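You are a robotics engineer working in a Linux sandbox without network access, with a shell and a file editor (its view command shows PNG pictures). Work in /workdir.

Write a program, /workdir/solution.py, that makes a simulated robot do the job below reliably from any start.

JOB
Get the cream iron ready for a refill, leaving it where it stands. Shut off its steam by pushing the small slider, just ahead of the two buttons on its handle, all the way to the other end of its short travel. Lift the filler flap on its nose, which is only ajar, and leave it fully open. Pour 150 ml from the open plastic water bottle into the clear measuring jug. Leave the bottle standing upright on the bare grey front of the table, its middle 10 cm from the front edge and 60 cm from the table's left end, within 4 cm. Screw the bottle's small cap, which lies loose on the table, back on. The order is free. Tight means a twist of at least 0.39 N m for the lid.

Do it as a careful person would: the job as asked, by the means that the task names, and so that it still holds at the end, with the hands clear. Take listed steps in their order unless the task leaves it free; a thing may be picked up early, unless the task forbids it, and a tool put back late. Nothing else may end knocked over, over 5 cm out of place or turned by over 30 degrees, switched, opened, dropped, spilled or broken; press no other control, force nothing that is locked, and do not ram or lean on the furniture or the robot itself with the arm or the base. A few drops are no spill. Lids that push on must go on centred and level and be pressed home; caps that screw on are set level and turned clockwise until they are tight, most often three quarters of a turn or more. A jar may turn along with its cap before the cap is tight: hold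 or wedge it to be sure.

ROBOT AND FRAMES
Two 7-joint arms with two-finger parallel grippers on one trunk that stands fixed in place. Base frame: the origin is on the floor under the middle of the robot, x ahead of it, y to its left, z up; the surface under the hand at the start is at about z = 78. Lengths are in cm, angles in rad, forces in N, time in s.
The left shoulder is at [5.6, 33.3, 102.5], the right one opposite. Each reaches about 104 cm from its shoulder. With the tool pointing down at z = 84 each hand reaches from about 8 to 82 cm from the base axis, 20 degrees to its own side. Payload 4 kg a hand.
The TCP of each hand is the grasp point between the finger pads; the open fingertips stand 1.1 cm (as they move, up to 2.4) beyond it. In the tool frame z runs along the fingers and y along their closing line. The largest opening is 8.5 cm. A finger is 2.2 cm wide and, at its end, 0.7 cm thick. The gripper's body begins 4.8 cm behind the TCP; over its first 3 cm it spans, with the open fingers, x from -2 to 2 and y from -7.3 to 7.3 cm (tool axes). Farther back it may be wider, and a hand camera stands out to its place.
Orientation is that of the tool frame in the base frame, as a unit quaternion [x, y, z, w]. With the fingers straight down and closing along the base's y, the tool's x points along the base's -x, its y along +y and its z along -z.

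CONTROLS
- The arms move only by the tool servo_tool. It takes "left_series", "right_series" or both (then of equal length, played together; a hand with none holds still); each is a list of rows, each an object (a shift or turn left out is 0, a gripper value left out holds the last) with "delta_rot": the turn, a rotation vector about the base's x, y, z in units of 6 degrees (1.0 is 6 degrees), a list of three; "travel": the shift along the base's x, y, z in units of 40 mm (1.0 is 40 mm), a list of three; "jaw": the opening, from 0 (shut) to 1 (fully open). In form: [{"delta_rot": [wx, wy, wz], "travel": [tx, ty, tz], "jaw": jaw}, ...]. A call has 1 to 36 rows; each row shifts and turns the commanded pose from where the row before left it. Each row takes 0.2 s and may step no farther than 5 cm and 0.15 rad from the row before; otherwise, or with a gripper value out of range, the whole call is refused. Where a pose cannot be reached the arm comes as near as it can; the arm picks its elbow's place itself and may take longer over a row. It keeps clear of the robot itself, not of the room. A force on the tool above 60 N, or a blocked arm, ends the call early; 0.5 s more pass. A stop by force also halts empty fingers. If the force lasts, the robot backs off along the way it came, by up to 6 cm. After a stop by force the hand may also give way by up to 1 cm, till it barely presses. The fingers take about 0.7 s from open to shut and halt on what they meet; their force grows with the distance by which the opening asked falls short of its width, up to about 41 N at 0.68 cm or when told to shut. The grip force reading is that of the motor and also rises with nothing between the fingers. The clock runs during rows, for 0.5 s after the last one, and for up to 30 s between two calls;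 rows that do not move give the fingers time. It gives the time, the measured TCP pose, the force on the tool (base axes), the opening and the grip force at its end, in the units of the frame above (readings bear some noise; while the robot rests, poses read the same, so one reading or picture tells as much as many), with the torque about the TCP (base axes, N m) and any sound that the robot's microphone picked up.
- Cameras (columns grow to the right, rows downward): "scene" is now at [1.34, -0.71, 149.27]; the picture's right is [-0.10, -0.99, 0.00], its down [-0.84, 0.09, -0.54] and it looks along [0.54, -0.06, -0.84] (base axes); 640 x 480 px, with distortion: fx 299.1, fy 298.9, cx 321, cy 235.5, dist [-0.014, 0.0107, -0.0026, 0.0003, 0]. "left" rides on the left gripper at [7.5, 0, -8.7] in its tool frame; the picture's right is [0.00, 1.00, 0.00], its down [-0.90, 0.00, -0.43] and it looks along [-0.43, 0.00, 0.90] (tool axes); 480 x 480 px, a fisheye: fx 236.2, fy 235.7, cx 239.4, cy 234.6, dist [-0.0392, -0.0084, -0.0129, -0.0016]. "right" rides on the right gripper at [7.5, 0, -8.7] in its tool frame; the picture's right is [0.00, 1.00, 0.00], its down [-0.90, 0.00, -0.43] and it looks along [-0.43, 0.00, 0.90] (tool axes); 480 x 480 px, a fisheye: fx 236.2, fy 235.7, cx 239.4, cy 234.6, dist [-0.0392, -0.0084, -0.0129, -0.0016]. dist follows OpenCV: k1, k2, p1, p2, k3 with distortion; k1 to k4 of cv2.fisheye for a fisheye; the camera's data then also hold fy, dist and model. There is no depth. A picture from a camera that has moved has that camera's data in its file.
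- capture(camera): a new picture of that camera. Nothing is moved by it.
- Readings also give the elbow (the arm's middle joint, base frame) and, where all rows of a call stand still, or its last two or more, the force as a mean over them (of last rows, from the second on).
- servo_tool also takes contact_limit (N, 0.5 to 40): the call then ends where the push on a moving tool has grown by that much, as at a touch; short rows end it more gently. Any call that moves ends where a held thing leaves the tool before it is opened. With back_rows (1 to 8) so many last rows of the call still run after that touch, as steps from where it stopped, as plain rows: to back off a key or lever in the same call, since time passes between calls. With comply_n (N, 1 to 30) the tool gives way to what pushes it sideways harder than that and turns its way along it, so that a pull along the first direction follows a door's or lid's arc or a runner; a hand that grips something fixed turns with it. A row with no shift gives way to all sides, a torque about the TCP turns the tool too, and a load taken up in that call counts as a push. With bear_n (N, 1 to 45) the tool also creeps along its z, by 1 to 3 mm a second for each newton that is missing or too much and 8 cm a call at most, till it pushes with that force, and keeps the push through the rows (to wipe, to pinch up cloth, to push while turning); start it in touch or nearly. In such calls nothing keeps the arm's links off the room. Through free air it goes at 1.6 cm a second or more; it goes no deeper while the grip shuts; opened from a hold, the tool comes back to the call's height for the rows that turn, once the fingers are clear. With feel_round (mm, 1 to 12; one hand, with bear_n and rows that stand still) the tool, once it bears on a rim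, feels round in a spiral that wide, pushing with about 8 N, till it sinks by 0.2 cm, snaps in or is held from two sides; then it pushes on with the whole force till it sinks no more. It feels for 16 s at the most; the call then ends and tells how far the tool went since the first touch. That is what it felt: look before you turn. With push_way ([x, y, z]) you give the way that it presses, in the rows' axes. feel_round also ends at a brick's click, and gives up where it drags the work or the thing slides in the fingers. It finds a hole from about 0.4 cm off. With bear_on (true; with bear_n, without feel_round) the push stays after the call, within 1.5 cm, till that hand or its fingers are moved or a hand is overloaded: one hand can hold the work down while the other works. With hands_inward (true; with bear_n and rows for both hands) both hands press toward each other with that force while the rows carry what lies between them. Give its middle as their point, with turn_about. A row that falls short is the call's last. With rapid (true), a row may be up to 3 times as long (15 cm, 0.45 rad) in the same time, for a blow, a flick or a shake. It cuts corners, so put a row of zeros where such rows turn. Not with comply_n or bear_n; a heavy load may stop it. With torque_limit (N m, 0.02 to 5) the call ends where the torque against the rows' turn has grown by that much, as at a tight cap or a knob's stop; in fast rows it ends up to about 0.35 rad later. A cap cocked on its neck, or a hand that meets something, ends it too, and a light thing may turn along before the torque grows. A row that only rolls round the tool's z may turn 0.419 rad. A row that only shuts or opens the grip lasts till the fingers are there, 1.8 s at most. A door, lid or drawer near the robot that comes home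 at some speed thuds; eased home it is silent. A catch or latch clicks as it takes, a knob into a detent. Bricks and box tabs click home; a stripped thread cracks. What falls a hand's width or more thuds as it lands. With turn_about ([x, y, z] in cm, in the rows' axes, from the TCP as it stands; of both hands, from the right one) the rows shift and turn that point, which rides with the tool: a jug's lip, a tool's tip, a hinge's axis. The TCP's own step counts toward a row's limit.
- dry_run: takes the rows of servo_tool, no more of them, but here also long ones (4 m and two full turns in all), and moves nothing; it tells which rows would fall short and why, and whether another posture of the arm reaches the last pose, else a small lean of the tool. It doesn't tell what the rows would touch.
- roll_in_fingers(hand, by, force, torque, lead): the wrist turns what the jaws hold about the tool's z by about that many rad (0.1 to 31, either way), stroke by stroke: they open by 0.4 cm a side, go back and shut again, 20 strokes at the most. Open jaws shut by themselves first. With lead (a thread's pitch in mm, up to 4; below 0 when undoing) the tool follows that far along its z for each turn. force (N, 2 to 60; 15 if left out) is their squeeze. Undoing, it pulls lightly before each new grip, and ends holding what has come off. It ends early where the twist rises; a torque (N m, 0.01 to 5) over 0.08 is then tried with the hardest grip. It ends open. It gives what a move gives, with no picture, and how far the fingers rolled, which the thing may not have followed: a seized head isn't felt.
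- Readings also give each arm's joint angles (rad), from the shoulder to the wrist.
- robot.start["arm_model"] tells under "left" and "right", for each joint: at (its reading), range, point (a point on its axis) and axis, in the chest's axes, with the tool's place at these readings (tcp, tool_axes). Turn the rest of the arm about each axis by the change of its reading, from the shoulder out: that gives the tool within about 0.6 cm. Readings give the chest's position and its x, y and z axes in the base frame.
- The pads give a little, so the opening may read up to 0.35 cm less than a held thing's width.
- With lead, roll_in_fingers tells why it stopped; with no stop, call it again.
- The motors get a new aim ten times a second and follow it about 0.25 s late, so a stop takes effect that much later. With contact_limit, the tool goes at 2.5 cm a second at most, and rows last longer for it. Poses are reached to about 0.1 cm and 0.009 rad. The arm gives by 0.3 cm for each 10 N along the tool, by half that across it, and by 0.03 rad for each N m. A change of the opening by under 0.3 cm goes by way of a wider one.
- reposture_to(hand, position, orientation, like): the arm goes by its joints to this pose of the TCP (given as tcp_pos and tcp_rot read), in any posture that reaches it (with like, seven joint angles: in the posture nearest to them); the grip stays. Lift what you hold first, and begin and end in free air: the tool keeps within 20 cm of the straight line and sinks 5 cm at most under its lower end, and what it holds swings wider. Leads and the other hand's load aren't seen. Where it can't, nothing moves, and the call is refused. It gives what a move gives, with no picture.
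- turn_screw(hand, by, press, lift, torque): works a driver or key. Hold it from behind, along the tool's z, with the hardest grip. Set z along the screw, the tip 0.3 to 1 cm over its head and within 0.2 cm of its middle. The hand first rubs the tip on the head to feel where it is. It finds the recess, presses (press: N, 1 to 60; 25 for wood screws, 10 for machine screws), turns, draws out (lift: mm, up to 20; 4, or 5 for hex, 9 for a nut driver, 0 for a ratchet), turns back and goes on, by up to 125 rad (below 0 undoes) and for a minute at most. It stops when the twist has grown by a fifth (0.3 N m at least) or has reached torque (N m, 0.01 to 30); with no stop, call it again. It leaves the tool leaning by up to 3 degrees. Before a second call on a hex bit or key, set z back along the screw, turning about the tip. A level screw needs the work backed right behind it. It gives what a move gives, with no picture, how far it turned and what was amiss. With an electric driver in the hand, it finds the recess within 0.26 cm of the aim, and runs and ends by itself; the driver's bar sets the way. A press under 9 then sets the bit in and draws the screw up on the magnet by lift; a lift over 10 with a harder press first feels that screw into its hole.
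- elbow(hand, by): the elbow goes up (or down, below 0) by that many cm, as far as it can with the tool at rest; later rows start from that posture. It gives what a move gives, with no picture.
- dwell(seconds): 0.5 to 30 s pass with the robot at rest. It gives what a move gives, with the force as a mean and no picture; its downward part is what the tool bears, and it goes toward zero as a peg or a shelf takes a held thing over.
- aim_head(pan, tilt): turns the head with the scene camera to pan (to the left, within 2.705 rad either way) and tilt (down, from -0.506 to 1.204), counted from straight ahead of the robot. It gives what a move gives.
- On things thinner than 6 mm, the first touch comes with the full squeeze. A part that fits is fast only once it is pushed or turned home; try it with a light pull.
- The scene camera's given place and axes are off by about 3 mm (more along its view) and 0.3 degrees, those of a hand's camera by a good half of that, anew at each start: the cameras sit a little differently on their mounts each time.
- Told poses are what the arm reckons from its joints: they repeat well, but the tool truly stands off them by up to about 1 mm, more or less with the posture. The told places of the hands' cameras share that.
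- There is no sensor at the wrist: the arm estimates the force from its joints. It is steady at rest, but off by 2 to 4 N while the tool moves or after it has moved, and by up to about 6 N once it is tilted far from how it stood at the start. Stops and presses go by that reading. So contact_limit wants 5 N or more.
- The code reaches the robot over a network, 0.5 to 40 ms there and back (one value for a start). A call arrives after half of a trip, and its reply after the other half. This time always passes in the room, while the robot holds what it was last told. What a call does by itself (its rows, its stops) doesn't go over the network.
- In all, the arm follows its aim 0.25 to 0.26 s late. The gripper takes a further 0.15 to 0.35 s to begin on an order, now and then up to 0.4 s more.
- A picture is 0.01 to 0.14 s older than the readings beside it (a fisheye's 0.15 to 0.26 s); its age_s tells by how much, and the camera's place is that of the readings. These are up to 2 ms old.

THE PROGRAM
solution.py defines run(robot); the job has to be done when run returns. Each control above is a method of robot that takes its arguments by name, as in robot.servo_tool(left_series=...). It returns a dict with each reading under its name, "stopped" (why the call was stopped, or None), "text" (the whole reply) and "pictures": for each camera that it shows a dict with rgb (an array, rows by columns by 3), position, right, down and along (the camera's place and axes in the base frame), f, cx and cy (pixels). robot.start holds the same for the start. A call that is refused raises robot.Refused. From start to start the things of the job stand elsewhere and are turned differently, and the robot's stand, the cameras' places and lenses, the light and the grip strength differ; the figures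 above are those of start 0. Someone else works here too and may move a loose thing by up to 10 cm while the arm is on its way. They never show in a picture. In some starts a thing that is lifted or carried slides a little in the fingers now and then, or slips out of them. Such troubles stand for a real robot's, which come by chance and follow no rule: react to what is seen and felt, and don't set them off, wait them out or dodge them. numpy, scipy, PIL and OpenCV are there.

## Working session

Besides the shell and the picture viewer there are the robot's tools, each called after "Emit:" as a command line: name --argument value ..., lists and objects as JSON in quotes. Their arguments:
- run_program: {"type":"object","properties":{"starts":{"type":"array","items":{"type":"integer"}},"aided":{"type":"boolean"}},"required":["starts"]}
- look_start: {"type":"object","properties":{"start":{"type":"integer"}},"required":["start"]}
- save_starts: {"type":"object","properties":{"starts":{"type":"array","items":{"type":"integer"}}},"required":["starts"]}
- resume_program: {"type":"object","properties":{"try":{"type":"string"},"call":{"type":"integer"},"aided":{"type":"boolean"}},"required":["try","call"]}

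Start 0 reads:
clock: 0.0
left_tcp_pos: [37.55, 26.49, 116.42]
left_tcp_rot: [0.003, 1.0, 0.001, -0.002]
left_ft_force: [0.0, 0.0, 0.0]
left_moment: [0.0, 0.0, 0.0]
left_grip_width: 8.51
left_gripper_force: 0.1
left_joint angles: [-0.901, 0.49, -1.799, 1.431, 0.49, 1.805, 2.339]
left_elbow: [17.0, 48.89, 139.9]
right_tcp_pos: [43.76, -14.1, 113.64]
right_tcp_rot: [0.0, 1.0, 0.001, 0.001]
right_ft_force: [0.0, 0.0, 0.0]
right_moment: [0.0, 0.0, 0.0]
right_grip_width: 8.51
right_gripper_force: 0.0
right_joint angles: [0.094, 0.304, -0.539, 1.251, 0.155, 1.625, 2.538]
right_elbow: [18.32, -32.51, 142.68]
chest position: [0.01, -0.0, 102.48]
chest axes: [[1.0, -0.0002, 0.0], [0.0002, 1.0, 0.0], [0.0, 0.0, 1.0]]
head pan, tilt: [-0.101, 0.998]
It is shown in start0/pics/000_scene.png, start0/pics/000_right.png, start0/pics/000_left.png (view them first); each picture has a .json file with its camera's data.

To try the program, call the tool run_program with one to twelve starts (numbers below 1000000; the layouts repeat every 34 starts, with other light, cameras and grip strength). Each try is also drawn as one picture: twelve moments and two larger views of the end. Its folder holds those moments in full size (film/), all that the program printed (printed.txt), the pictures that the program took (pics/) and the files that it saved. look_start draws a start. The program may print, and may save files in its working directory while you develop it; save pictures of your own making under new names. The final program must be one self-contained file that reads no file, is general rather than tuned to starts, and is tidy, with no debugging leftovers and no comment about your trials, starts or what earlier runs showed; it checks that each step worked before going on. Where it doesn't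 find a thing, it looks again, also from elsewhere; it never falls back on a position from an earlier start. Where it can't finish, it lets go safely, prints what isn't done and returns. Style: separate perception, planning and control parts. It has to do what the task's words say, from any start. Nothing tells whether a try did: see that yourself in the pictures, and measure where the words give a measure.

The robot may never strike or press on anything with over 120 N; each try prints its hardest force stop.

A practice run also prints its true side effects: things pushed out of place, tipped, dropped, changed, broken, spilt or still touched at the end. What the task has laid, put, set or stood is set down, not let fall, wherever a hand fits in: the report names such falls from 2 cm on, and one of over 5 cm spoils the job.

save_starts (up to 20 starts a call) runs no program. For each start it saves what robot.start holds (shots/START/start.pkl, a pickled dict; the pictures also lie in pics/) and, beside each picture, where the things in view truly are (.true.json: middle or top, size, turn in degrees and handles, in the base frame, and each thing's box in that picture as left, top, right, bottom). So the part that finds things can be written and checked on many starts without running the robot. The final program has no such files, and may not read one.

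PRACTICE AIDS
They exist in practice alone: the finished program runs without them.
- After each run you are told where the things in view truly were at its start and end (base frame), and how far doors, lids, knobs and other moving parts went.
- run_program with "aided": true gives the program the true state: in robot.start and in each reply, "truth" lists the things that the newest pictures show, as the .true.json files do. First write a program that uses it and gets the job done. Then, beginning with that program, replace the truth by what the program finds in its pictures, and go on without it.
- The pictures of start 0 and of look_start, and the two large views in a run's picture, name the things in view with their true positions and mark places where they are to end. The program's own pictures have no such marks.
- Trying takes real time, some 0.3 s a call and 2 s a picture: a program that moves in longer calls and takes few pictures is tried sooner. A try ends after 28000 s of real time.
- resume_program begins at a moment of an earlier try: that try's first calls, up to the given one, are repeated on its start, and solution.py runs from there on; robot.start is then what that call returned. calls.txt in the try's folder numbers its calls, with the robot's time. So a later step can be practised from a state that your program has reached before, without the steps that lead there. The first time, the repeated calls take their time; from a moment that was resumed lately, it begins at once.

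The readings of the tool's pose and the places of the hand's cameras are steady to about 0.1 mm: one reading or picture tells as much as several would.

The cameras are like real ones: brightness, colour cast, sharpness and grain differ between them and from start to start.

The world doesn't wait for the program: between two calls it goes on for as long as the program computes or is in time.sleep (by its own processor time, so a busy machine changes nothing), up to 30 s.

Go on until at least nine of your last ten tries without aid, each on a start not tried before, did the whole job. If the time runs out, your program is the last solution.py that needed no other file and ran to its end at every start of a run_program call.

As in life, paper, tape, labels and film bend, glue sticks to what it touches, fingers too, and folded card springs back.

```bash
cd /workdir; ls -laR . | head -50; cat start0/pics/*.json; nproc; free -g; python3 --version; pip list 2>/dev/null
```

```text
.:
total 16
drwxr-xr-x  4 agent agent 4096 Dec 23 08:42 .
drwxr-xr-x 22 root  root  4096 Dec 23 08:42 ..
drwxr-xr-x  2 agent agent 4096 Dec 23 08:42 pics
drwxr-xr-x  3 agent agent 4096 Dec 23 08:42 start0

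./pics:
total 8
drwxr-xr-x 2 agent agent 4096 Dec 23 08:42 .
drwxr-xr-x 4 agent agent 4096 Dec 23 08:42 ..

./start0:
total 12
drwxr-xr-x 3 agent agent 4096 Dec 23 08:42 .
drwxr-xr-x 4 agent agent 4096 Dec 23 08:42 ..
drwxr-xr-x 2 agent agent 4096 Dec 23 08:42 pics

./start0/pics:
total 1096
drwxr-xr-x 2 agent agent   4096 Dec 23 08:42 .
drwxr-xr-x 3 agent agent   4096 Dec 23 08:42 ..
-rw-r--r-- 1 agent agent    269 Jan  1  1970 000_left.json
-rw-r--r-- 1 agent agent 304663 Jan  1  1970 000_left.png
-rw-r--r-- 1 agent agent    272 Jan  1  1970 000_right.json
-rw-r--r-- 1 agent agent 315862 Jan  1  1970 000_right.png
-rw-r--r-- 1 agent agent    274 Jan  1  1970 000_scene.json
-rw-r--r-- 1 agent agent 471924 Jan  1  1970 000_scene.png
{"position": [30.03, 26.65, 125.2], "right": [0.0037, 1.0, 0.0018], "down": [0.904, -0.0041, 0.4277], "along": [0.4277, 0.0001, -0.904], "f": 236.2, "cx": 239.4, "cy": 234.6, "fy": 235.7, "dist": [-0.0392, -0.0084, -0.0129, -0.0016], "model": "fisheye", "age_s": 0.165}{"position": [36.24, -14.12, 122.47], "right": [-0.0004, 1.0, 0.0012], "down": [0.902, -0.0002, 0.4318], "along": [0.4318, 0.0012, -0.902], "f": 236.2, "cx": 239.4, "cy": 234.6, "fy": 235.7, "dist": [-0.0392, -0.0084, -0.0129, -0.0016], "model": "fisheye", "age_s": 0.177}{"position": [1.34, -0.71, 149.27], "right": [-0.1017, -0.9948, 0.0], "down": [-0.8363, 0.0855, -0.5416], "along": [0.5388, -0.0551, -0.8406], "f": 299.1, "cx": 321.0, "cy": 235.5, "fy": 298.9, "dist": [-0.014, 0.0107, -0.0026, 0.0003, 0], "model": "radial", "age_s": 0.022}2
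               total        used        free      shared  buff/cache   available
Mem:               3           0           3           0           0           3
Swap:              0           0           0
Python 3.13.15
```

View /workdir/start0/pics/000_scene.png

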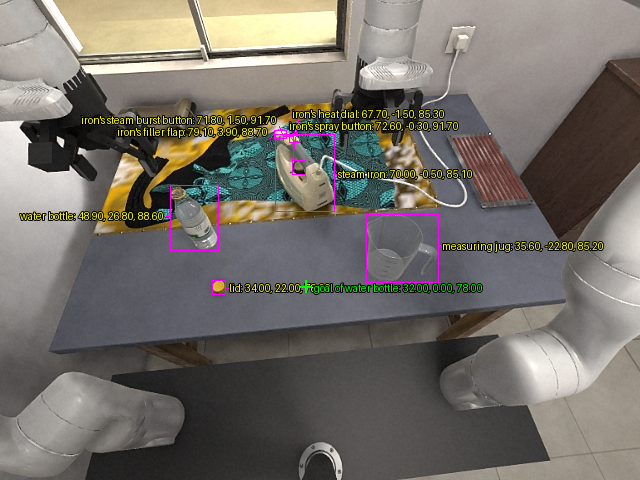

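View /workdir/start0/pics/000_right.png

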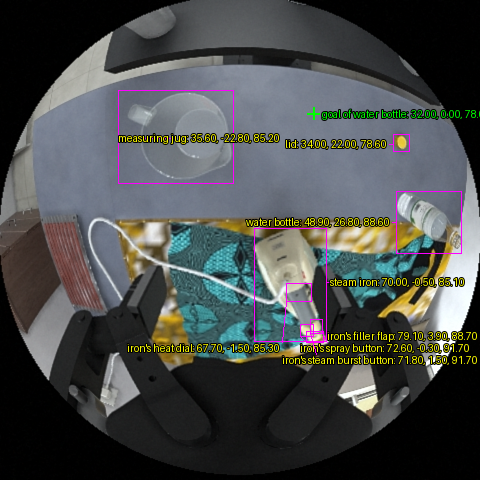

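View /workdir/start0/pics/000_left.png

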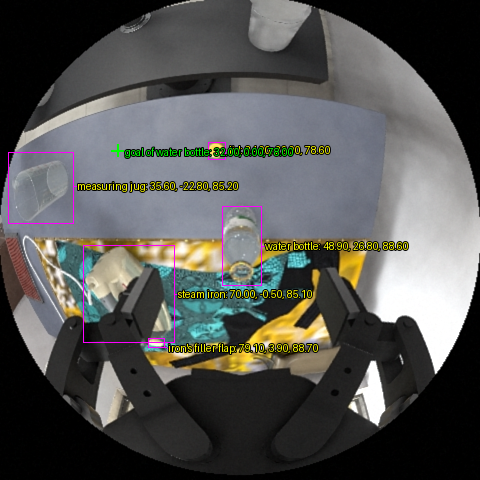

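Emit:
save_starts --starts '[0,1,2,3,4,5,6,7,8,9,10,11,12,13,14,15,16,17,18,19]'

```text
shots/0: start.pkl, pics/000_scene.true.json, pics/000_right.true.json, pics/000_left.true.json
shots/1: start.pkl, pics/000_scene.true.json, pics/000_right.true.json, pics/000_left.true.json
shots/2: start.pkl, pics/000_scene.true.json, pics/000_right.true.json, pics/000_left.true.json
shots/3: start.pkl, pics/000_scene.true.json, pics/000_right.true.json, pics/000_left.true.json
shots/4: start.pkl, pics/000_scene.true.json, pics/000_right.true.json, pics/000_left.true.json
shots/5: start.pkl, pics/000_scene.true.json, pics/000_right.true.json, pics/000_left.true.json
shots/6: start.pkl, pics/000_scene.true.json, pics/000_right.true.json, pics/000_left.true.json
shots/7: start.pkl, pics/000_scene.true.json, pics/000_right.true.json, pics/000_left.true.json
shots/8: start.pkl, pics/000_scene.true.json, pics/000_right.true.json, pics/000_left.true.json
shots/9: start.pkl, pics/000_scene.true.json, pics/000_right.true.json, pics/000_left.true.json
shots/10: start.pkl, pics/000_scene.true.json, pics/000_right.true.json, pics/000_left.true.json
shots/11: start.pkl, pics/000_scene.true.json, pics/000_right.true.json, pics/000_left.true.json
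shots/12: start.pkl, pics/000_scene.true.json, pics/000_right.true.json, pics/000_left.true.json
shots/13: start.pkl, pics/000_scene.true.json, pics/000_right.true.json, pics/000_left.true.json
shots/14: start.pkl, pics/000_scene.true.json, pics/000_right.true.json, pics/000_left.true.json
shots/15: start.pkl, pics/000_scene.true.json, pics/000_right.true.json, pics/000_left.true.json
shots/16: start.pkl, pics/000_scene.true.json, pics/000_right.true.json, pics/000_left.true.json
shots/17: start.pkl, pics/000_scene.true.json, pics/000_right.true.json, pics/000_left.true.json
shots/18: start.pkl, pics/000_scene.true.json, pics/000_right.true.json, pics/000_left.true.json
shots/19: start.pkl, pics/000_scene.true.json, pics/000_right.true.json, pics/000_left.true.json
```

```bash
cd /workdir; ls -R . | head -60; python3 -c "
import numpy, scipy, cv2, PIL
print(numpy.__version__, scipy.__version__, cv2.__version__, PIL.__version__)"; python3 -c "import matplotlib; print(matplotlib.__version__)"; python3 -c "import torch"; python3 -c "import sklearn"; which gcc g++
```

```text
.:
pics
shots
start0

./pics:

./shots:
0
1
10
11
12
13
14
15
16
17
18
19
2
3
4
5
6
7
8
9

./shots/0:
pics
start.pkl

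./shots/0/pics:
000_left.json
000_left.png
000_left.true.json
000_right.json
000_right.png
000_right.true.json
000_scene.json
000_scene.png
000_scene.true.json

./shots/1:
pics
start.pkl

./shots/1/pics:
000_left.json
000_left.png
000_left.true.json
000_right.json
000_right.png
000_right.true.json
000_scene.json
000_scene.png
000_scene.true.json

./shots/10:
2.3.5 1.16.1 4.12.0 12.3.0Traceback (most recent call last):
  File "<string>", line 1, in <module>
    import matplotlib; print(matplotlib.__version__)
    ^^^^^^^^^^^^^^^^^
ModuleNotFoundError: No module named 'matplotlib'
Traceback (most recent call last):
  File "<string>", line 1, in <module>
    import torch
ModuleNotFoundError: No module named 'torch'
Traceback (most recent call last):
  File "<string>", line 1, in <module>
    import sklearn
ModuleNotFoundError: No module named 'sklearn'
which: no gcc in (/usr/local/sbin:/usr/local/bin:/usr/sbin:/usr/bin:/sbin:/bin)
which: no g++ in (/usr/local/sbin:/usr/local/bin:/usr/sbin:/usr/bin:/sbin:/bin)
```

```bash
cd /workdir; cat shots/0/pics/000_scene.true.json; echo; python3 -c "
import pickle
d=pickle.load(open('shots/0/start.pkl','rb'))
for k,v in d.items():
    if k=='pictures':
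        for c,p in v.items(): print(c,{a:(b if a!='rgb' else b.shape) for a,b in p.items()})
    else: print(repr(k),':',v)
"
```

```text
{"time_s": 0.0, "things": [{"name": "iron's filler flap", "centre": [79.1, 3.9, 88.7], "moves": "turns", "axis": [0.43, -0.9, 0.0], "pivot": [76.9, 2.9, 90.1], "now": 20.0, "shut_open": [0.0, 100.0], "box": [274, 130, 286, 138]}, {"name": "water bottle", "centre": [48.9, 26.8, 88.6], "size": [6.4, 6.4, 21.3], "yaw": -151.0, "tilt": 0, "foot_top_z": [78.0, 99.3], "box": [170, 185, 218, 250]}, {"name": "measuring jug", "centre": [35.6, -22.8, 85.2], "size": [17.3, 12.0, 14.5], "yaw": -120.0, "tilt": 0, "foot_top_z": [78.0, 92.5], "handles": [[31.6, -29.8, 86.0]], "box": [366, 214, 438, 282]}, {"name": "bare front of the table", "top": [37.0, -6.0, 78.0], "size": [124.0, 27.0], "yaw": -90.0}, {"name": "lid", "centre": [34.0, 22.0, 78.6], "size": [3.2, 3.2, 1.3], "yaw": -90.0, "tilt": 0, "foot_top_z": [78.0, 79.3], "box": [212, 280, 225, 294]}, {"name": "iron's spray button", "centre": [72.6, -0.3, 91.7], "moves": "slides", "axis": [0.0, 0.0, -1.0], "now": -0.0, "shut_open": [0.0, 0.3], "box": [289, 135, 299, 142]}, {"name": "iron's steam burst button", "centre": [71.8, 1.5, 91.7], "moves": "slides", "axis": [0.0, 0.0, -1.0], "now": -0.0, "shut_open": [0.0, 0.3], "box": [283, 136, 293, 145]}, {"name": "iron's heat dial", "centre": [67.7, -1.5, 85.3], "handles": [[67.7, -1.5, 86.0]], "moves": "turns", "axis": [0.0, 0.0, 1.0], "pivot": [67.7, -1.5, 85.2], "now": 0.0, "shut_open": [0.0, 270.0], "box": [292, 160, 305, 174]}, {"name": "steam iron", "centre": [70.0, -0.5, 85.1], "size": [29.4, 12.8, 13.8], "yaw": 26.0, "tilt": 0, "foot_top_z": [78.1, 92.0], "handles": [[65.9, -2.4, 90.5]], "box": [275, 134, 334, 211]}]}
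'stopped' : None
'text' : clock: 0.0
left_tcp_pos: [37.55, 26.49, 116.42]
left_tcp_rot: [0.003, 1.0, 0.001, -0.002]
left_ft_force: [0.0, 0.0, 0.0]
left_moment: [0.0, 0.0, 0.0]
left_grip_width: 8.51
left_gripper_force: 0.1
left_joint angles: [-0.901, 0.49, -1.799, 1.431, 0.49, 1.805, 2.339]
left_elbow: [17.0, 48.89, 139.9]
right_tcp_pos: [43.76, -14.1, 113.64]
right_tcp_rot: [0.0, 1.0, 0.001, 0.001]
right_ft_force: [0.0, 0.0, 0.0]
right_moment: [0.0, 0.0, 0.0]
right_grip_width: 8.51
right_gripper_force: 0.0
right_joint angles: [0.094, 0.304, -0.539, 1.251, 0.155, 1.625, 2.538]
right_elbow: [18.32, -32.51, 142.68]
chest position: [0.01, -0.0, 102.48]
chest axes: [[1.0, -0.0002, 0.0], [0.0002, 1.0, 0.0], [0.0, 0.0, 1.0]]
head pan, tilt: [-0.101, 0.998]
'clock' : 0.0
'left_tcp_pos' : [37.55, 26.49, 116.42]
'left_tcp_rot' : [0.003, 1.0, 0.001, -0.002]
'left_ft_force' : [0.0, 0.0, 0.0]
'left_moment' : [0.0, 0.0, 0.0]
'left_grip_width' : 8.51
'left_gripper_force' : 0.1
'left_joint angles' : [-0.901, 0.49, -1.799, 1.431, 0.49, 1.805, 2.339]
'left_elbow' : [17.0, 48.89, 139.9]
'right_tcp_pos' : [43.76, -14.1, 113.64]
'right_tcp_rot' : [0.0, 1.0, 0.001, 0.001]
'right_ft_force' : [0.0, 0.0, 0.0]
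'right_moment' : [0.0, 0.0, 0.0]
'right_grip_width' : 8.51
'right_gripper_force' : 0.0
'right_joint angles' : [0.094, 0.304, -0.539, 1.251, 0.155, 1.625, 2.538]
'right_elbow' : [18.32, -32.51, 142.68]
'chest position' : [0.01, -0.0, 102.48]
'chest axes' : [[1.0, -0.0002, 0.0], [0.0002, 1.0, 0.0], [0.0, 0.0, 1.0]]
'head pan, tilt' : [-0.101, 0.998]
scene {'position': array([  1.34,  -0.71, 149.27]), 'right': array([-0.1017, -0.9948,  0.    ]), 'down': array([-0.8363,  0.0855, -0.5416]), 'along': array([ 0.5388, -0.0551, -0.8406]), 'f': 299.1, 'cx': 321.0, 'cy': 235.5, 'fy': 298.9, 'dist': array([-0.014 ,  0.0107, -0.0026,  0.0003,  0.    ]), 'model': 'radial', 'age_s': 0.022, 'rgb': (480, 640, 3)}
right {'position': array([ 36.24, -14.12, 122.47]), 'right': array([-4.0e-04,  1.0e+00,  1.2e-03]), 'down': array([ 9.020e-01, -2.000e-04,  4.318e-01]), 'along': array([ 0.4318,  0.0012, -0.902 ]), 'f': 236.2, 'cx': 239.4, 'cy': 234.6, 'fy': 235.7, 'dist': array([-0.0392, -0.0084, -0.0129, -0.0016]), 'model': 'fisheye', 'age_s': 0.177, 'rgb': (480, 480, 3)}
left {'position': array([ 30.03,  26.65, 125.2 ]), 'right': array([0.0037, 1.    , 0.0018]), 'down': array([ 0.904 , -0.0041,  0.4277]), 'along': array([ 4.277e-01,  1.000e-04, -9.040e-01]), 'f': 236.2, 'cx': 239.4, 'cy': 234.6, 'fy': 235.7, 'dist': array([-0.0392, -0.0084, -0.0129, -0.0016]), 'model': 'fisheye', 'age_s': 0.165, 'rgb': (480, 480, 3)}
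'arm_model' : {'left': {'at': [-0.90007, 0.49131, -1.79996, 1.431, 0.49026, 1.80484, 2.33839], 'range': [[-3.05433, 3.05433], [-2.19911, 2.19911], [-3.05433, 3.05433], [0.03491, 2.53073], [-3.05433, 3.05433], [-2.04204, 2.04204], [-3.05433, 3.05433]], 'point': [[6.0, 33.0, -12.84], [5.58, 33.33, 0.0], [11.25, 41.51, 18.55], [16.96, 48.94, 37.39], [30.54, 33.95, 42.46], [37.66, 26.48, 44.88], [37.59, 26.49, 28.14]], 'axis': [[0.0, 0.0, -1.0], [-0.7834, 0.6215, 0.0], [0.2932, 0.3696, 0.8817], [0.7116, 0.5315, -0.4594], [0.6731, -0.7032, 0.229], [0.7226, 0.6912, -0.0013], [-0.003, 0.0013, -1.0]], 'slides': [False, False, False, False, False, False, False], 'tcp': [37.55, 26.51, 13.93], 'tool_axes': [[-1.0, 0.0044, 0.003], [0.0044, 1.0, 0.0013], [-0.003, 0.0013, -1.0]]}, 'right': {'at': [0.09355, 0.30386, -0.53948, 1.25105, 0.15464, 1.62543, 2.53753], 'range': [[-3.05433, 3.05433], [-2.19911, 2.19911], [-3.05433, 3.05433], [0.03491, 2.53073], [-3.05433, 3.05433], [-2.04204, 2.04204], [-3.05433, 3.05433]], 'point': [[6.0, -33.0, -12.84], [6.05, -33.54, 0.0], [12.38, -33.58, 20.07], [18.28, -32.48, 40.25], [35.05, -20.15, 41.52], [43.75, -14.13, 42.11], [43.76, -14.1, 25.37]], 'axis': [[0.0, 0.0, 1.0], [-0.0935, 0.9956, 0.0], [-0.2979, -0.028, -0.9542], [-0.5682, 0.8084, 0.1537], [-0.8218, -0.5669, -0.0562], [-0.5678, 0.8231, -0.0001], [-0.0014, -0.0009, 1.0]], 'slides': [False, False, False, False, False, False, False], 'tcp': [43.78, -14.08, 11.16], 'tool_axes': [[-1.0, 0.0002, -0.0014], [0.0002, 1.0, 0.0009], [0.0014, 0.0009, -1.0]]}}
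```

```bash
cd /workdir; mkdir -p tmp; python3 -c "
from PIL import Image
for g in range(5):
    W=Image.new('RGB',(1280,960))
    for i in range(4):
        W.paste(Image.open(f'shots/{g*4+i}/pics/000_scene.png'),((i%2)*640,(i//2)*480))
    W.save(f'tmp/m{g}.png')
"
```

```text
(no output)
```

View /workdir/tmp/m0.png

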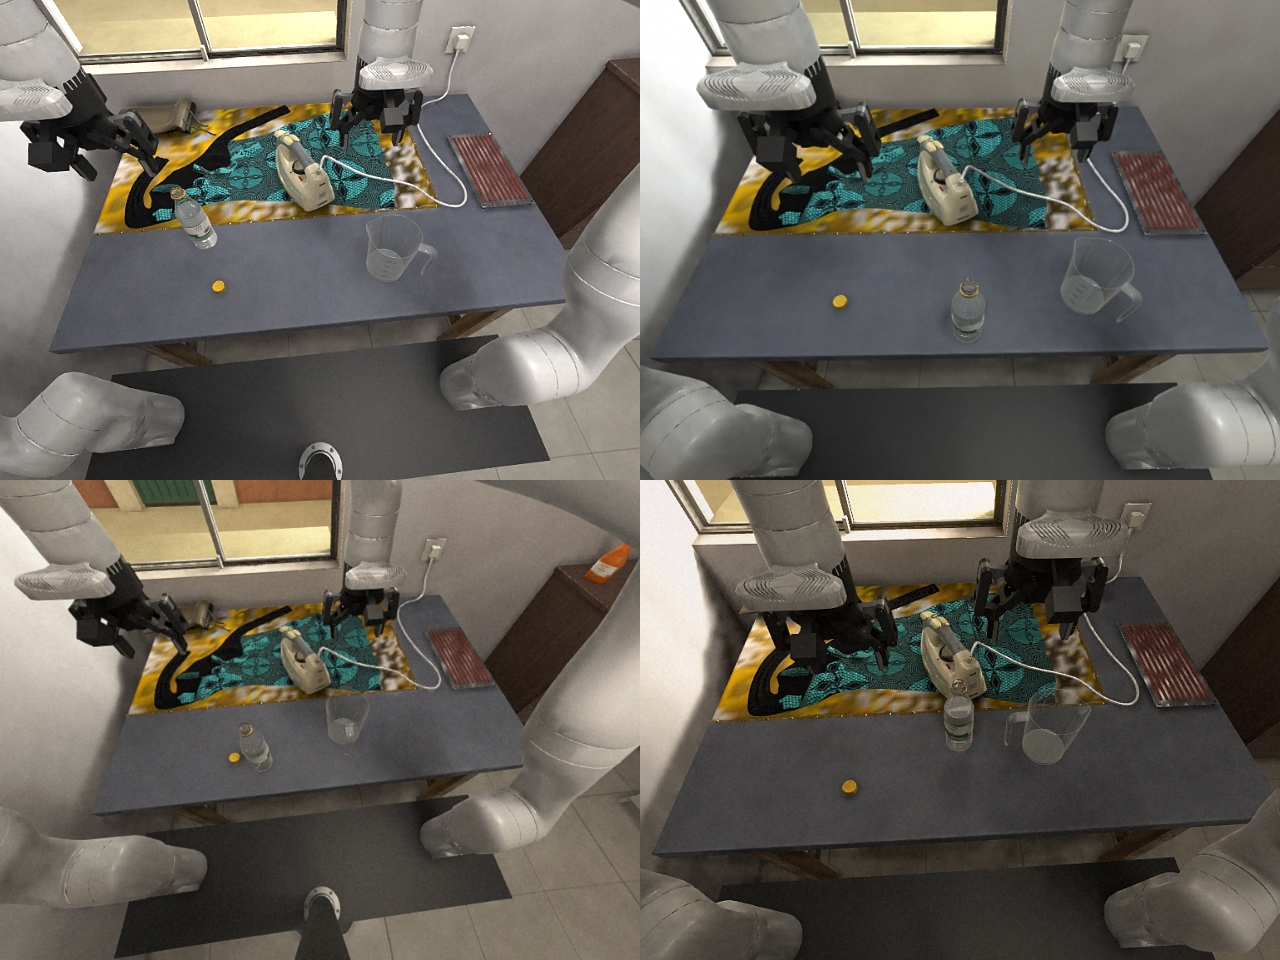

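View /workdir/tmp/m1.png

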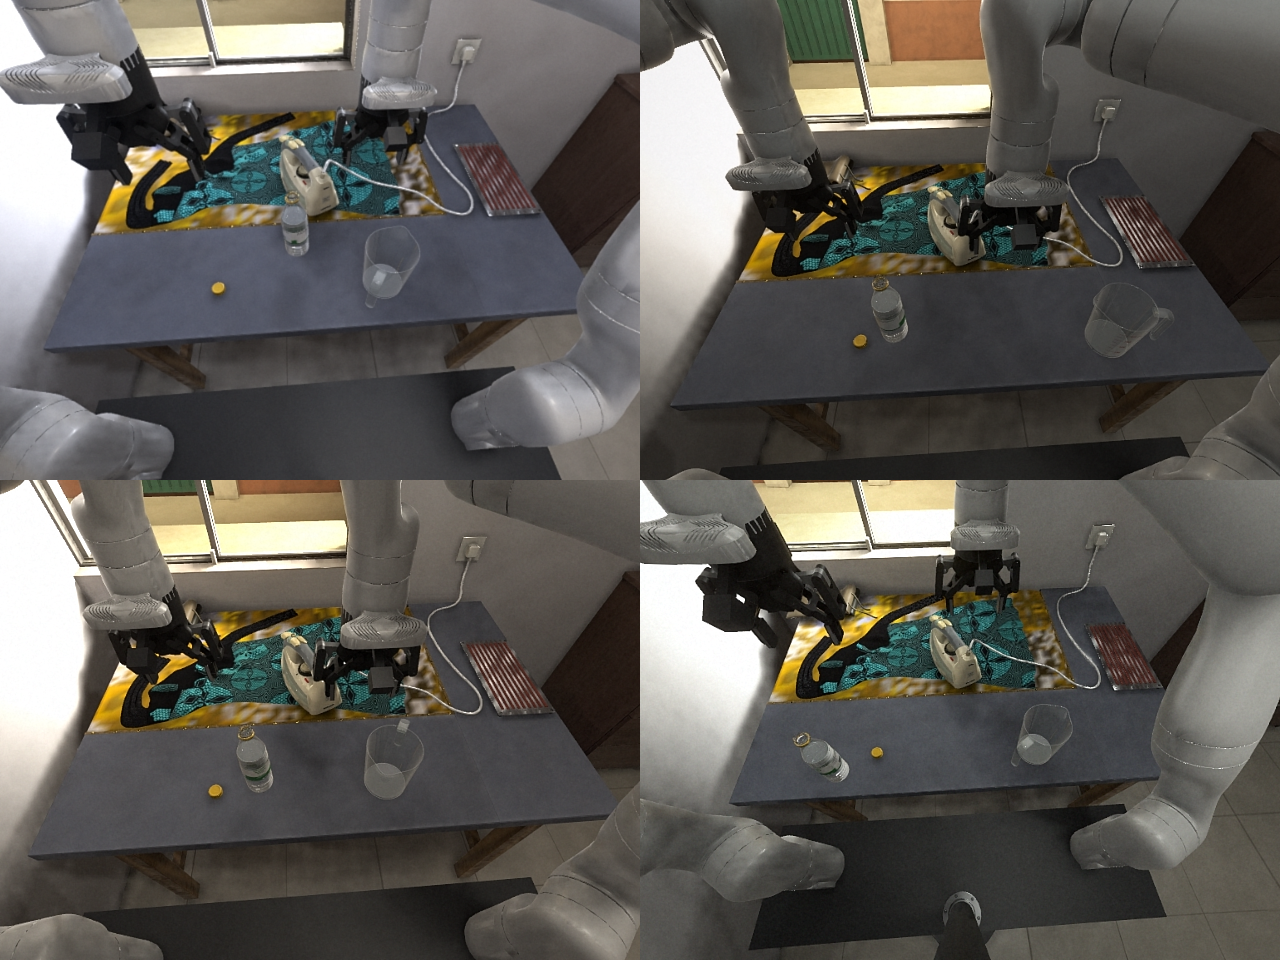

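Emit:
save_starts --starts '[20,21,22,23,24,25,26,27,28,29,30,31,32,33,34,35,36,37,38,39]'

```text
shots/20: start.pkl, pics/000_scene.true.json, pics/000_right.true.json, pics/000_left.true.json
shots/21: start.pkl, pics/000_scene.true.json, pics/000_right.true.json, pics/000_left.true.json
shots/22: start.pkl, pics/000_scene.true.json, pics/000_right.true.json, pics/000_left.true.json
shots/23: start.pkl, pics/000_scene.true.json, pics/000_right.true.json, pics/000_left.true.json
shots/24: start.pkl, pics/000_scene.true.json, pics/000_right.true.json, pics/000_left.true.json
shots/25: start.pkl, pics/000_scene.true.json, pics/000_right.true.json, pics/000_left.true.json
shots/26: start.pkl, pics/000_scene.true.json, pics/000_right.true.json, pics/000_left.true.json
shots/27: start.pkl, pics/000_scene.true.json, pics/000_right.true.json, pics/000_left.true.json
shots/28: start.pkl, pics/000_scene.true.json, pics/000_right.true.json, pics/000_left.true.json
shots/29: start.pkl, pics/000_scene.true.json, pics/000_right.true.json, pics/000_left.true.json
shots/30: start.pkl, pics/000_scene.true.json, pics/000_right.true.json, pics/000_left.true.json
shots/31: start.pkl, pics/000_scene.true.json, pics/000_right.true.json, pics/000_left.true.json
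shots/32: start.pkl, pics/000_scene.true.json, pics/000_right.true.json, pics/000_left.true.json
shots/33: start.pkl, pics/000_scene.true.json, pics/000_right.true.json, pics/000_left.true.json
shots/34: start.pkl, pics/000_scene.true.json, pics/000_right.true.json, pics/000_left.true.json
shots/35: start.pkl, pics/000_scene.true.json, pics/000_right.true.json, pics/000_left.true.json
shots/36: start.pkl, pics/000_scene.true.json, pics/000_right.true.json, pics/000_left.true.json
shots/37: start.pkl, pics/000_scene.true.json, pics/000_right.true.json, pics/000_left.true.json
shots/38: start.pkl, pics/000_scene.true.json, pics/000_right.true.json, pics/000_left.true.json
shots/39: start.pkl, pics/000_scene.true.json, pics/000_right.true.json, pics/000_left.true.json
```

```bash
cd /workdir; cat > tmp/tab.py <<'E'
import json,pickle,numpy as np
names=set()
for s in range(40):
    T={}
    for c in ('left','right','scene'):
        for t in json.load(open(f'shots/{s}/pics/000_{c}.true.json'))['things']:
            T[t['name']]=t; names.add(t['name'])
    d=pickle.load(open(f'shots/{s}/start.pkl','rb'))
    g=lambda n,k: T.get(n,{}).get(k)
    print(s,'B',g('water bottle','centre'),g('water bottle','size')[::2],'J',g('measuring jug','centre'),g('measuring jug','yaw'),'L',g('lid','centre'),g('lid','tilt'),'I',g('steam iron','centre'),g('steam iron','yaw'),'T',g('bare front of the table','top'),g('bare front of the table','yaw'),'F',g("iron's filler flap",'now'))
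print(names)
for s in range(40):
    d=pickle.load(open(f'shots/{s}/start.pkl','rb'))
    p=d['pictures']
    print(s,d['left_tcp_pos'],d['right_tcp_pos'],d['chest position'],p['scene']['position'],p['scene']['f'],p['left']['f'],p['right']['f'],d['head pan, tilt'])
E
python3 tmp/tab.py; grep -h -o '{"name": "[^}]*slider[^}]*}' shots/*/pics/*.true.json | head
```

```text
0 B [48.9, 26.8, 88.6] [6.4, 21.3] J [35.6, -22.8, 85.2] -120.0 L [34.0, 22.0, 78.6] 0 I [70.0, -0.5, 85.1] 26.0 T [37.0, -6.0, 78.0] -90.0 F 20.0
1 B [27.4, -2.0, 88.6] [6.4, 21.3] J [34.2, -30.1, 85.2] -145.0 L [34.0, 27.0, 78.6] 0 I [70.0, 4.5, 85.1] 26.0 T [37.0, -1.0, 78.0] -90.0 F 20.0
2 B [32.0, 13.7, 88.6] [6.4, 21.3] J [38.2, -12.3, 85.2] 176.0 L [34.0, 22.0, 78.6] 0 I [70.0, -0.5, 85.1] 26.0 T [37.0, -6.0, 78.0] -90.0 F 20.0
3 B [45.0, -2.8, 88.6] [6.4, 21.3] J [42.3, -21.4, 85.2] 92.0 L [34.0, 22.0, 78.6] 0 I None None T [37.0, -6.0, 78.0] -90.0 F 20.0
4 B [50.4, 2.0, 88.6] [6.4, 21.3] J [37.3, -18.5, 85.2] 147.0 L [39.0, 22.0, 78.6] 0 I [75.0, -0.5, 85.1] 26.0 T [42.0, -6.0, 78.0] -90.0 F 20.0
5 B [41.6, 14.0, 88.6] [6.4, 21.3] J [36.5, -38.5, 85.2] -102.0 L [39.0, 22.0, 78.6] 0 I None None T [42.0, -6.0, 78.0] -90.0 F 20.0
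6 B [41.3, 11.6, 88.6] [6.4, 21.3] J [40.7, -19.3, 85.2] -28.0 L [39.0, 22.0, 78.6] 0 I None None T [42.0, -6.0, 78.0] -90.0 F 20.0
7 B [29.1, 32.4, 88.6] [6.4, 21.3] J [31.8, -22.5, 85.2] 126.0 L [34.0, 22.0, 78.6] 0 I [70.0, -0.5, 85.1] 26.0 T [37.0, -6.0, 78.0] -90.0 F 20.0
8 B [45.0, 15.1, 88.6] [6.4, 21.3] J [41.2, -25.6, 85.2] -58.0 L [34.0, 22.0, 78.6] 0 I None None T [37.0, -6.0, 78.0] -90.0 F 20.0
9 B [46.1, 6.9, 88.6] [6.4, 21.3] J [41.9, -28.9, 85.2] -5.0 L [34.0, 17.0, 78.6] 0 I None None T [37.0, -11.0, 78.0] -90.0 F 20.0
10 B [47.1, 25.5, 88.6] [6.4, 21.3] J [42.6, -25.5, 85.2] -126.0 L [34.0, 27.0, 78.6] 0 I None None T [37.0, -1.0, 78.0] -90.0 F 20.0
11 B [46.7, 28.2, 88.6] [6.4, 21.3] J [31.5, -40.1, 85.2] -21.0 L [34.0, 22.0, 78.6] 0 I None None T [37.0, -6.0, 78.0] -90.0 F 20.0
12 B [37.0, 31.0, 88.6] [6.4, 21.3] J [36.9, -34.1, 85.2] -46.0 L [34.0, 22.0, 78.6] 0 I None None T [37.0, -6.0, 78.0] -90.0 F 20.0
13 B [47.0, 2.7, 88.6] [6.4, 21.3] J [33.2, -40.0, 85.2] -165.0 L [34.0, 22.0, 78.6] 0 I [70.0, -0.5, 85.1] 26.0 T [37.0, -6.0, 78.0] -90.0 F 20.0
14 B [42.8, 3.6, 88.6] [6.4, 21.3] J [36.6, -26.6, 85.2] 9.0 L [34.0, 27.0, 78.6] 0 I None None T [37.0, -1.0, 78.0] -90.0 F 20.0
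15 B [44.2, 0.9, 88.6] [6.4, 21.3] J [36.4, -29.7, 85.2] -16.0 L [34.0, 22.0, 78.6] 0 I [70.0, -0.4, 85.1] 26.0 T [37.0, -6.0, 78.0] -90.0 F 20.0
16 B [50.3, 17.5, 88.6] [6.4, 21.3] J [35.1, -30.3, 85.2] -60.0 L [39.0, 22.0, 78.6] 0 I None None T [42.0, -6.0, 78.0] -90.0 F 20.0
17 B [41.4, 22.0, 88.6] [6.4, 21.3] J [40.7, -20.8, 85.2] 150.0 L [34.0, 27.0, 78.6] 0 I [70.0, 4.6, 85.1] 26.0 T [37.0, -1.0, 78.0] -90.0 F 20.0
18 B [44.4, -22.2, 88.6] [6.4, 21.3] J [43.4, -53.2, 85.2] 50.0 L [39.0, 22.0, 78.6] 0 I [75.0, -0.5, 85.1] 26.0 T [42.0, -6.0, 78.0] -90.0 F 20.0
19 B [52.4, 11.8, 88.6] [6.4, 21.3] J [50.1, -11.3, 85.2] 96.0 L [39.0, 22.0, 78.6] 0 I None None T [42.0, -6.0, 78.0] -90.0 F 20.0
20 B [48.0, 4.6, 88.6] [6.4, 21.3] J [42.4, -17.3, 85.2] 119.0 L [34.0, 27.0, 78.6] 0 I [70.0, 4.5, 85.1] 26.0 T [37.0, -1.0, 78.0] -90.0 F 20.0
21 B [46.6, 27.1, 88.6] [6.4, 21.3] J [43.3, -22.9, 85.2] -160.0 L [39.0, 22.0, 78.6] 0 I [75.0, -0.5, 85.1] 26.0 T [42.0, -6.0, 78.0] -90.0 F 20.0
22 B [51.7, 35.5, 88.6] [6.4, 21.3] J [47.6, -33.9, 85.2] -177.0 L None None I None None T [42.0, -1.0, 78.0] -90.0 F 20.0
23 B [47.1, 1.5, 88.6] [6.4, 21.3] J [34.6, -27.2, 85.2] 99.0 L [39.0, 17.0, 78.6] 0 I None None T [42.0, -11.0, 78.0] -90.0 F 20.0
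24 B [40.5, 29.2, 88.6] [6.4, 21.3] J [37.8, -31.7, 85.2] 3.0 L [39.0, 22.0, 78.6] 0 I None None T [42.0, -6.0, 78.0] -90.0 F 20.0
25 B [44.8, 13.9, 88.6] [6.4, 21.3] J [34.6, -30.1, 85.2] -139.0 L [34.0, 17.0, 78.6] 0 I [70.0, -5.5, 85.1] 26.0 T [37.0, -11.0, 78.0] -90.0 F 20.0
26 B [47.4, 7.8, 88.6] [6.4, 21.3] J [41.7, -48.5, 85.2] -41.0 L [39.0, 17.0, 78.6] 0 I None None T [42.0, -11.0, 78.0] -90.0 F 20.0
27 B [47.5, 25.2, 88.6] [6.4, 21.3] J [36.2, -30.4, 85.2] 175.0 L [34.0, 17.0, 78.6] 0 I [70.0, -5.4, 85.1] 26.0 T [37.0, -11.0, 78.0] -90.0 F 20.0
28 B [42.2, 30.2, 88.6] [6.4, 21.3] J [34.1, -20.4, 85.2] -39.0 L [34.0, 22.0, 78.6] 0 I None None T [37.0, -6.0, 78.0] -90.0 F 20.0
29 B [52.9, 25.4, 88.6] [6.4, 21.3] J [43.6, -11.8, 85.2] -98.0 L [39.0, 27.0, 78.6] 0 I None None T [42.0, -1.0, 78.0] -90.0 F 20.0
30 B [25.5, 30.1, 88.6] [6.4, 21.3] J [31.3, -27.4, 85.2] 23.0 L [34.0, 27.0, 78.6] 0 I None None T [37.0, -1.0, 78.0] -90.0 F 20.0
31 B [45.1, 13.2, 88.6] [6.4, 21.3] J [45.2, -30.1, 85.2] 173.0 L [39.0, 22.0, 78.6] 0 I None None T [42.0, -6.0, 78.0] -90.0 F 20.0
32 B [34.6, 31.5, 88.6] [6.4, 21.3] J [41.1, -40.3, 85.2] -115.0 L [34.0, 22.0, 78.6] 0 I None None T [37.0, -6.0, 78.0] -90.0 F 20.0
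33 B [38.6, 29.7, 88.6] [6.4, 21.3] J [35.6, -17.4, 85.2] 122.0 L [34.0, 22.0, 78.6] 0 I [70.0, -0.4, 85.1] 26.0 T [37.0, -6.0, 78.0] -90.0 F 20.0
34 B [48.9, 26.8, 88.6] [6.4, 21.3] J [35.6, -22.8, 85.2] -120.0 L [34.0, 22.0, 78.6] 0 I None None T [37.0, -6.0, 78.0] -90.0 F 20.0
35 B [27.4, -2.0, 88.6] [6.4, 21.3] J [34.2, -30.0, 85.2] -145.0 L [34.0, 27.0, 78.6] 0 I [70.0, 4.6, 85.1] 26.0 T [37.0, -1.0, 78.0] -90.0 F 20.0
36 B [32.0, 13.7, 88.6] [6.4, 21.3] J [38.2, -12.3, 85.2] 176.0 L [34.0, 22.0, 78.6] 0 I None None T [37.0, -6.0, 78.0] -90.0 F 20.0
37 B [45.0, -2.8, 88.6] [6.4, 21.3] J [42.3, -21.4, 85.2] 92.0 L [34.0, 22.0, 78.6] 0 I [70.0, -0.4, 85.1] 26.0 T [37.0, -6.0, 78.0] -90.0 F 20.0
38 B [50.4, 2.0, 88.6] [6.4, 21.3] J [37.3, -18.5, 85.2] 147.0 L [39.0, 22.0, 78.6] 0 I None None T [42.0, -6.0, 78.0] -90.0 F 20.0
39 B [41.6, 14.0, 88.6] [6.4, 21.3] J [36.5, -38.5, 85.2] -102.0 L [39.0, 22.0, 78.6] 0 I [75.0, -0.5, 85.1] 26.0 T [42.0, -6.0, 78.0] -90.0 F 20.0
{"dress's near shoulder ruffle", "iron's heat dial", 'water bottle', 'measuring jug', "iron's filler flap", "iron's spray button", "iron's steam burst button", "iron's steam slider", 'steam iron', 'lid', 'bare front of the table', "dress's turned-over shoulder flap"}
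0 [37.55, 26.49, 116.42] [43.76, -14.1, 113.64] [0.01, -0.0, 102.48] [  1.34  -0.71 149.27] 299.1 236.2 236.2 [-0.101, 0.998]
1 [33.87, 16.49, 119.24] [43.24, -15.84, 113.64] [0.0, 0.01, 102.48] [ 1.7000e+00 -1.1000e-01  1.4966e+02] 335.3 236.2 236.2 [-0.016, 0.944]
2 [38.65, 24.99, 117.95] [44.11, -13.16, 113.72] [-0.0, 0.01, 102.49] [  1.32  -0.82 149.26] 248.7 236.2 236.2 [-0.119, 1.0]
3 [35.38, 12.72, 116.02] [35.81, -11.48, 119.88] [0.01, 0.0, 102.47] [  1.64  -0.44 149.59] 342.9 236.2 236.2 [-0.059, 0.953]
4 [33.32, 17.45, 122.16] [44.09, -13.29, 113.66] [0.01, 0.02, 102.48] [  1.68  -0.54 149.61] 317.8 236.2 236.2 [-0.075, 0.948]
5 [41.16, 20.49, 113.6] [36.52, -8.91, 113.58] [-0.0, -0.01, 102.48] [  2.46  -0.4  150.77] 317.2 236.2 236.2 [-0.049, 0.799]
6 [41.84, 19.03, 113.63] [36.44, -9.04, 113.58] [0.0, -0.0, 102.49] [  2.    -0.56 150.09] 329.3 236.2 236.2 [-0.073, 0.887]
7 [31.66, 20.17, 123.45] [45.58, -5.91, 117.01] [0.0, -0.01, 102.46] [  1.28  -0.41 149.18] 267.6 236.2 236.2 [-0.059, 1.012]
8 [31.93, 19.8, 119.65] [35.93, -11.13, 116.76] [-0.02, -0.01, 102.47] [  1.64  -0.81 149.63] 314.0 236.2 236.2 [-0.11, 0.948]
9 [34.01, 16.11, 121.52] [35.58, -12.28, 120.73] [-0.0, 0.0, 102.48] [  1.64  -1.16 149.68] 284.1 236.2 236.2 [-0.159, 0.941]
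10 [37.91, 25.96, 117.69] [36.39, -9.24, 113.54] [-0.01, 0.0, 102.48] [  2.38  -0.21 150.61] 296.8 236.2 236.2 [-0.026, 0.819]
11 [38.19, 25.59, 118.72] [35.54, -12.37, 117.1] [0.01, -0.0, 102.46] [  1.93  -0.43 149.97] 294.2 236.2 236.2 [-0.056, 0.901]
12 [32.79, 18.5, 121.41] [36.06, -10.46, 119.12] [-0.0, -0.0, 102.48] [  0.99  -0.76 148.9 ] 292.7 236.2 236.2 [-0.115, 1.052]
13 [34.66, 14.73, 119.01] [41.91, -18.86, 113.63] [-0.01, -0.02, 102.46] [  1.94  -0.91 150.03] 250.1 236.2 236.2 [-0.12, 0.894]
14 [40.14, 22.42, 113.61] [36.37, -9.51, 121.36] [0.01, -0.0, 102.46] [1.820e+00 2.000e-02 1.498e+02] 323.9 236.2 236.2 [0.003, 0.925]
15 [32.95, 18.15, 118.8] [40.99, -20.84, 113.62] [-0.0, -0.01, 102.48] [  1.74  -0.41 149.73] 274.5 236.2 236.2 [-0.056, 0.934]
16 [31.68, 20.34, 119.73] [35.49, -12.48, 118.39] [0.01, 0.01, 102.48] [  2.    -0.53 150.07] 293.8 236.2 236.2 [-0.07, 0.888]
17 [36.15, 28.38, 117.89] [36.66, -8.3, 113.57] [-0.01, 0.01, 102.51] [  2.53  -0.37 150.89] 272.6 236.2 236.2 [-0.045, 0.784]
18 [44.3, 12.36, 113.61] [33.14, -17.84, 122.65] [0.01, 0.0, 102.48] [  1.35  -0.9  149.3 ] 314.2 236.2 236.2 [-0.129, 0.995]
19 [42.48, 17.43, 113.61] [36.09, -10.66, 120.69] [0.01, 0.0, 102.49] [  2.27  -0.54 150.48] 266.6 236.2 236.2 [-0.07, 0.836]
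20 [41.89, 18.99, 113.6] [34.92, -14.03, 120.81] [-0.01, 0.0, 102.47] [  1.15  -0.2  149.03] 301.3 236.2 236.2 [-0.03, 1.033]
21 [40.48, 21.71, 116.58] [43.16, -15.77, 113.57] [0.01, 0.01, 102.47] [  2.2   -0.58 150.37] 342.8 236.2 236.2 [-0.075, 0.85]
22 [31.31, 20.91, 123.64] [37.36, -4.5, 123.41] [-0.01, 0.01, 102.49] [2.7500e+00 7.0000e-02 1.5128e+02] 296.2 236.2 236.2 [0.009, 0.737]
23 [33.82, 16.49, 117.43] [33.17, -17.73, 117.84] [-0.02, -0.01, 102.49] [  2.15  -1.09 150.39] 304.3 236.2 236.2 [-0.14, 0.848]
24 [39.46, 23.63, 113.63] [36.86, -7.58, 113.57] [-0.0, -0.01, 102.48] [  1.87  -0.48 149.89] 313.2 236.2 236.2 [-0.065, 0.913]
25 [34.2, 15.85, 122.04] [44.05, -13.2, 113.64] [0.01, -0.01, 102.48] [  0.85  -1.37 148.87] 308.8 236.2 236.2 [-0.208, 1.058]
26 [34.76, 14.41, 119.91] [41.02, -20.69, 116.05] [-0.01, -0.0, 102.49] [  2.01  -0.95 150.16] 346.4 236.2 236.2 [-0.124, 0.876]
27 [38.66, 24.92, 119.55] [43.9, -13.74, 113.64] [0.0, 0.01, 102.48] [  0.87  -1.35 148.89] 288.3 236.2 236.2 [-0.204, 1.056]
28 [39.9, 22.83, 116.15] [45.74, -59.04, 113.61] [0.0, -0.01, 102.48] [  1.96  -0.61 150.03] 271.6 236.2 236.2 [-0.08, 0.894]
29 [31.8, 20.12, 120.6] [37.03, -6.95, 113.61] [0.01, 0.01, 102.47] [  1.99   0.   150.04] 338.1 236.2 236.2 [0.0, 0.894]
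30 [36.36, 28.16, 119.58] [36.43, -9.29, 113.63] [-0.01, 0.01, 102.5] [ 1.1100e+00 -8.0000e-02  1.4898e+02] 289.2 236.2 236.2 [-0.01, 1.04]
31 [34.49, 15.03, 117.51] [35.54, -12.34, 116.32] [-0.02, -0.01, 102.48] [  2.21  -0.73 150.41] 269.4 236.2 236.2 [-0.093, 0.845]
32 [40.27, 22.12, 113.61] [36.82, -7.26, 118.86] [-0.0, 0.01, 102.48] [  1.58  -0.45 149.53] 295.1 236.2 236.2 [-0.063, 0.962]
33 [37.1, 27.17, 115.63] [36.49, -9.03, 113.58] [-0.02, -0.01, 102.49] [  1.74  -0.84 149.75] 318.6 236.2 236.2 [-0.113, 0.93]
34 [33.05, 17.97, 121.61] [35.57, -12.27, 118.41] [0.0, 0.0, 102.47] [  1.23  -0.44 149.12] 264.3 236.2 236.2 [-0.063, 1.019]
35 [42.4, 17.82, 113.61] [36.5, -9.31, 113.59] [-0.01, 0.0, 102.48] [  1.25  -0.28 149.13] 314.2 236.2 236.2 [-0.042, 1.018]
36 [40.87, 21.07, 113.6] [36.63, -8.6, 117.51] [0.01, -0.0, 102.47] [  1.08  -0.49 148.97] 300.2 236.2 236.2 [-0.073, 1.042]
37 [43.68, 14.39, 113.57] [41.42, -20.09, 113.61] [-0.02, 0.0, 102.48] [  1.5   -0.83 149.47] 303.5 236.2 236.2 [-0.117, 0.97]
38 [41.13, 20.7, 116.39] [33.84, -16.49, 121.47] [0.0, 0.01, 102.48] [  1.94  -0.86 150.03] 283.6 236.2 236.2 [-0.113, 0.894]
39 [40.14, 22.54, 117.19] [43.74, -14.27, 113.63] [0.0, 0.01, 102.49] [  2.57  -0.81 151.04] 273.8 236.2 236.2 [-0.099, 0.766]
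{"name": "iron's steam slider", "centre": [75.1, 7.0, 91.5], "moves": "slides", "axis": [-0.82, -0.39, 0.43], "now": 0.8, "shut_open": [0.0, 0.8]}
{"name": "iron's steam slider", "centre": [75.1, 7.0, 91.5], "moves": "slides", "axis": [-0.82, -0.39, 0.43], "now": 0.8, "shut_open": [0.0, 0.8]}
{"name": "iron's steam slider", "centre": [75.1, 7.0, 91.5], "moves": "slides", "axis": [-0.82, -0.39, 0.43], "now": 0.8, "shut_open": [0.0, 0.8], "box": [287, 137, 293, 142]}
{"name": "iron's steam slider", "centre": [75.1, -3.0, 91.5], "moves": "slides", "axis": [-0.82, -0.39, 0.43], "now": 0.8, "shut_open": [0.0, 0.8]}
{"name": "iron's steam slider", "centre": [75.1, -3.0, 91.5], "moves": "slides", "axis": [-0.82, -0.39, 0.43], "now": 0.8, "shut_open": [0.0, 0.8]}
{"name": "iron's steam slider", "centre": [75.1, -3.0, 91.5], "moves": "slides", "axis": [-0.82, -0.39, 0.43], "now": 0.8, "shut_open": [0.0, 0.8], "box": [270, 105, 276, 110]}
{"name": "iron's steam slider", "centre": [80.1, -3.0, 91.5], "moves": "slides", "axis": [-0.82, -0.39, 0.43], "now": 0.8, "shut_open": [0.0, 0.8]}
{"name": "iron's steam slider", "centre": [80.1, -3.0, 91.5], "moves": "slides", "axis": [-0.82, -0.39, 0.43], "now": 0.8, "shut_open": [0.0, 0.8]}
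{"name": "iron's steam slider", "centre": [80.1, -3.0, 91.5], "moves": "slides", "axis": [-0.82, -0.39, 0.43], "now": 0.8, "shut_open": [0.0, 0.8], "box": [290, 150, 296, 155]}
{"name": "iron's steam slider", "centre": [75.1, 2.0, 91.5], "moves": "slides", "axis": [-0.82, -0.39, 0.43], "now": 0.8, "shut_open": [0.0, 0.8]}
```

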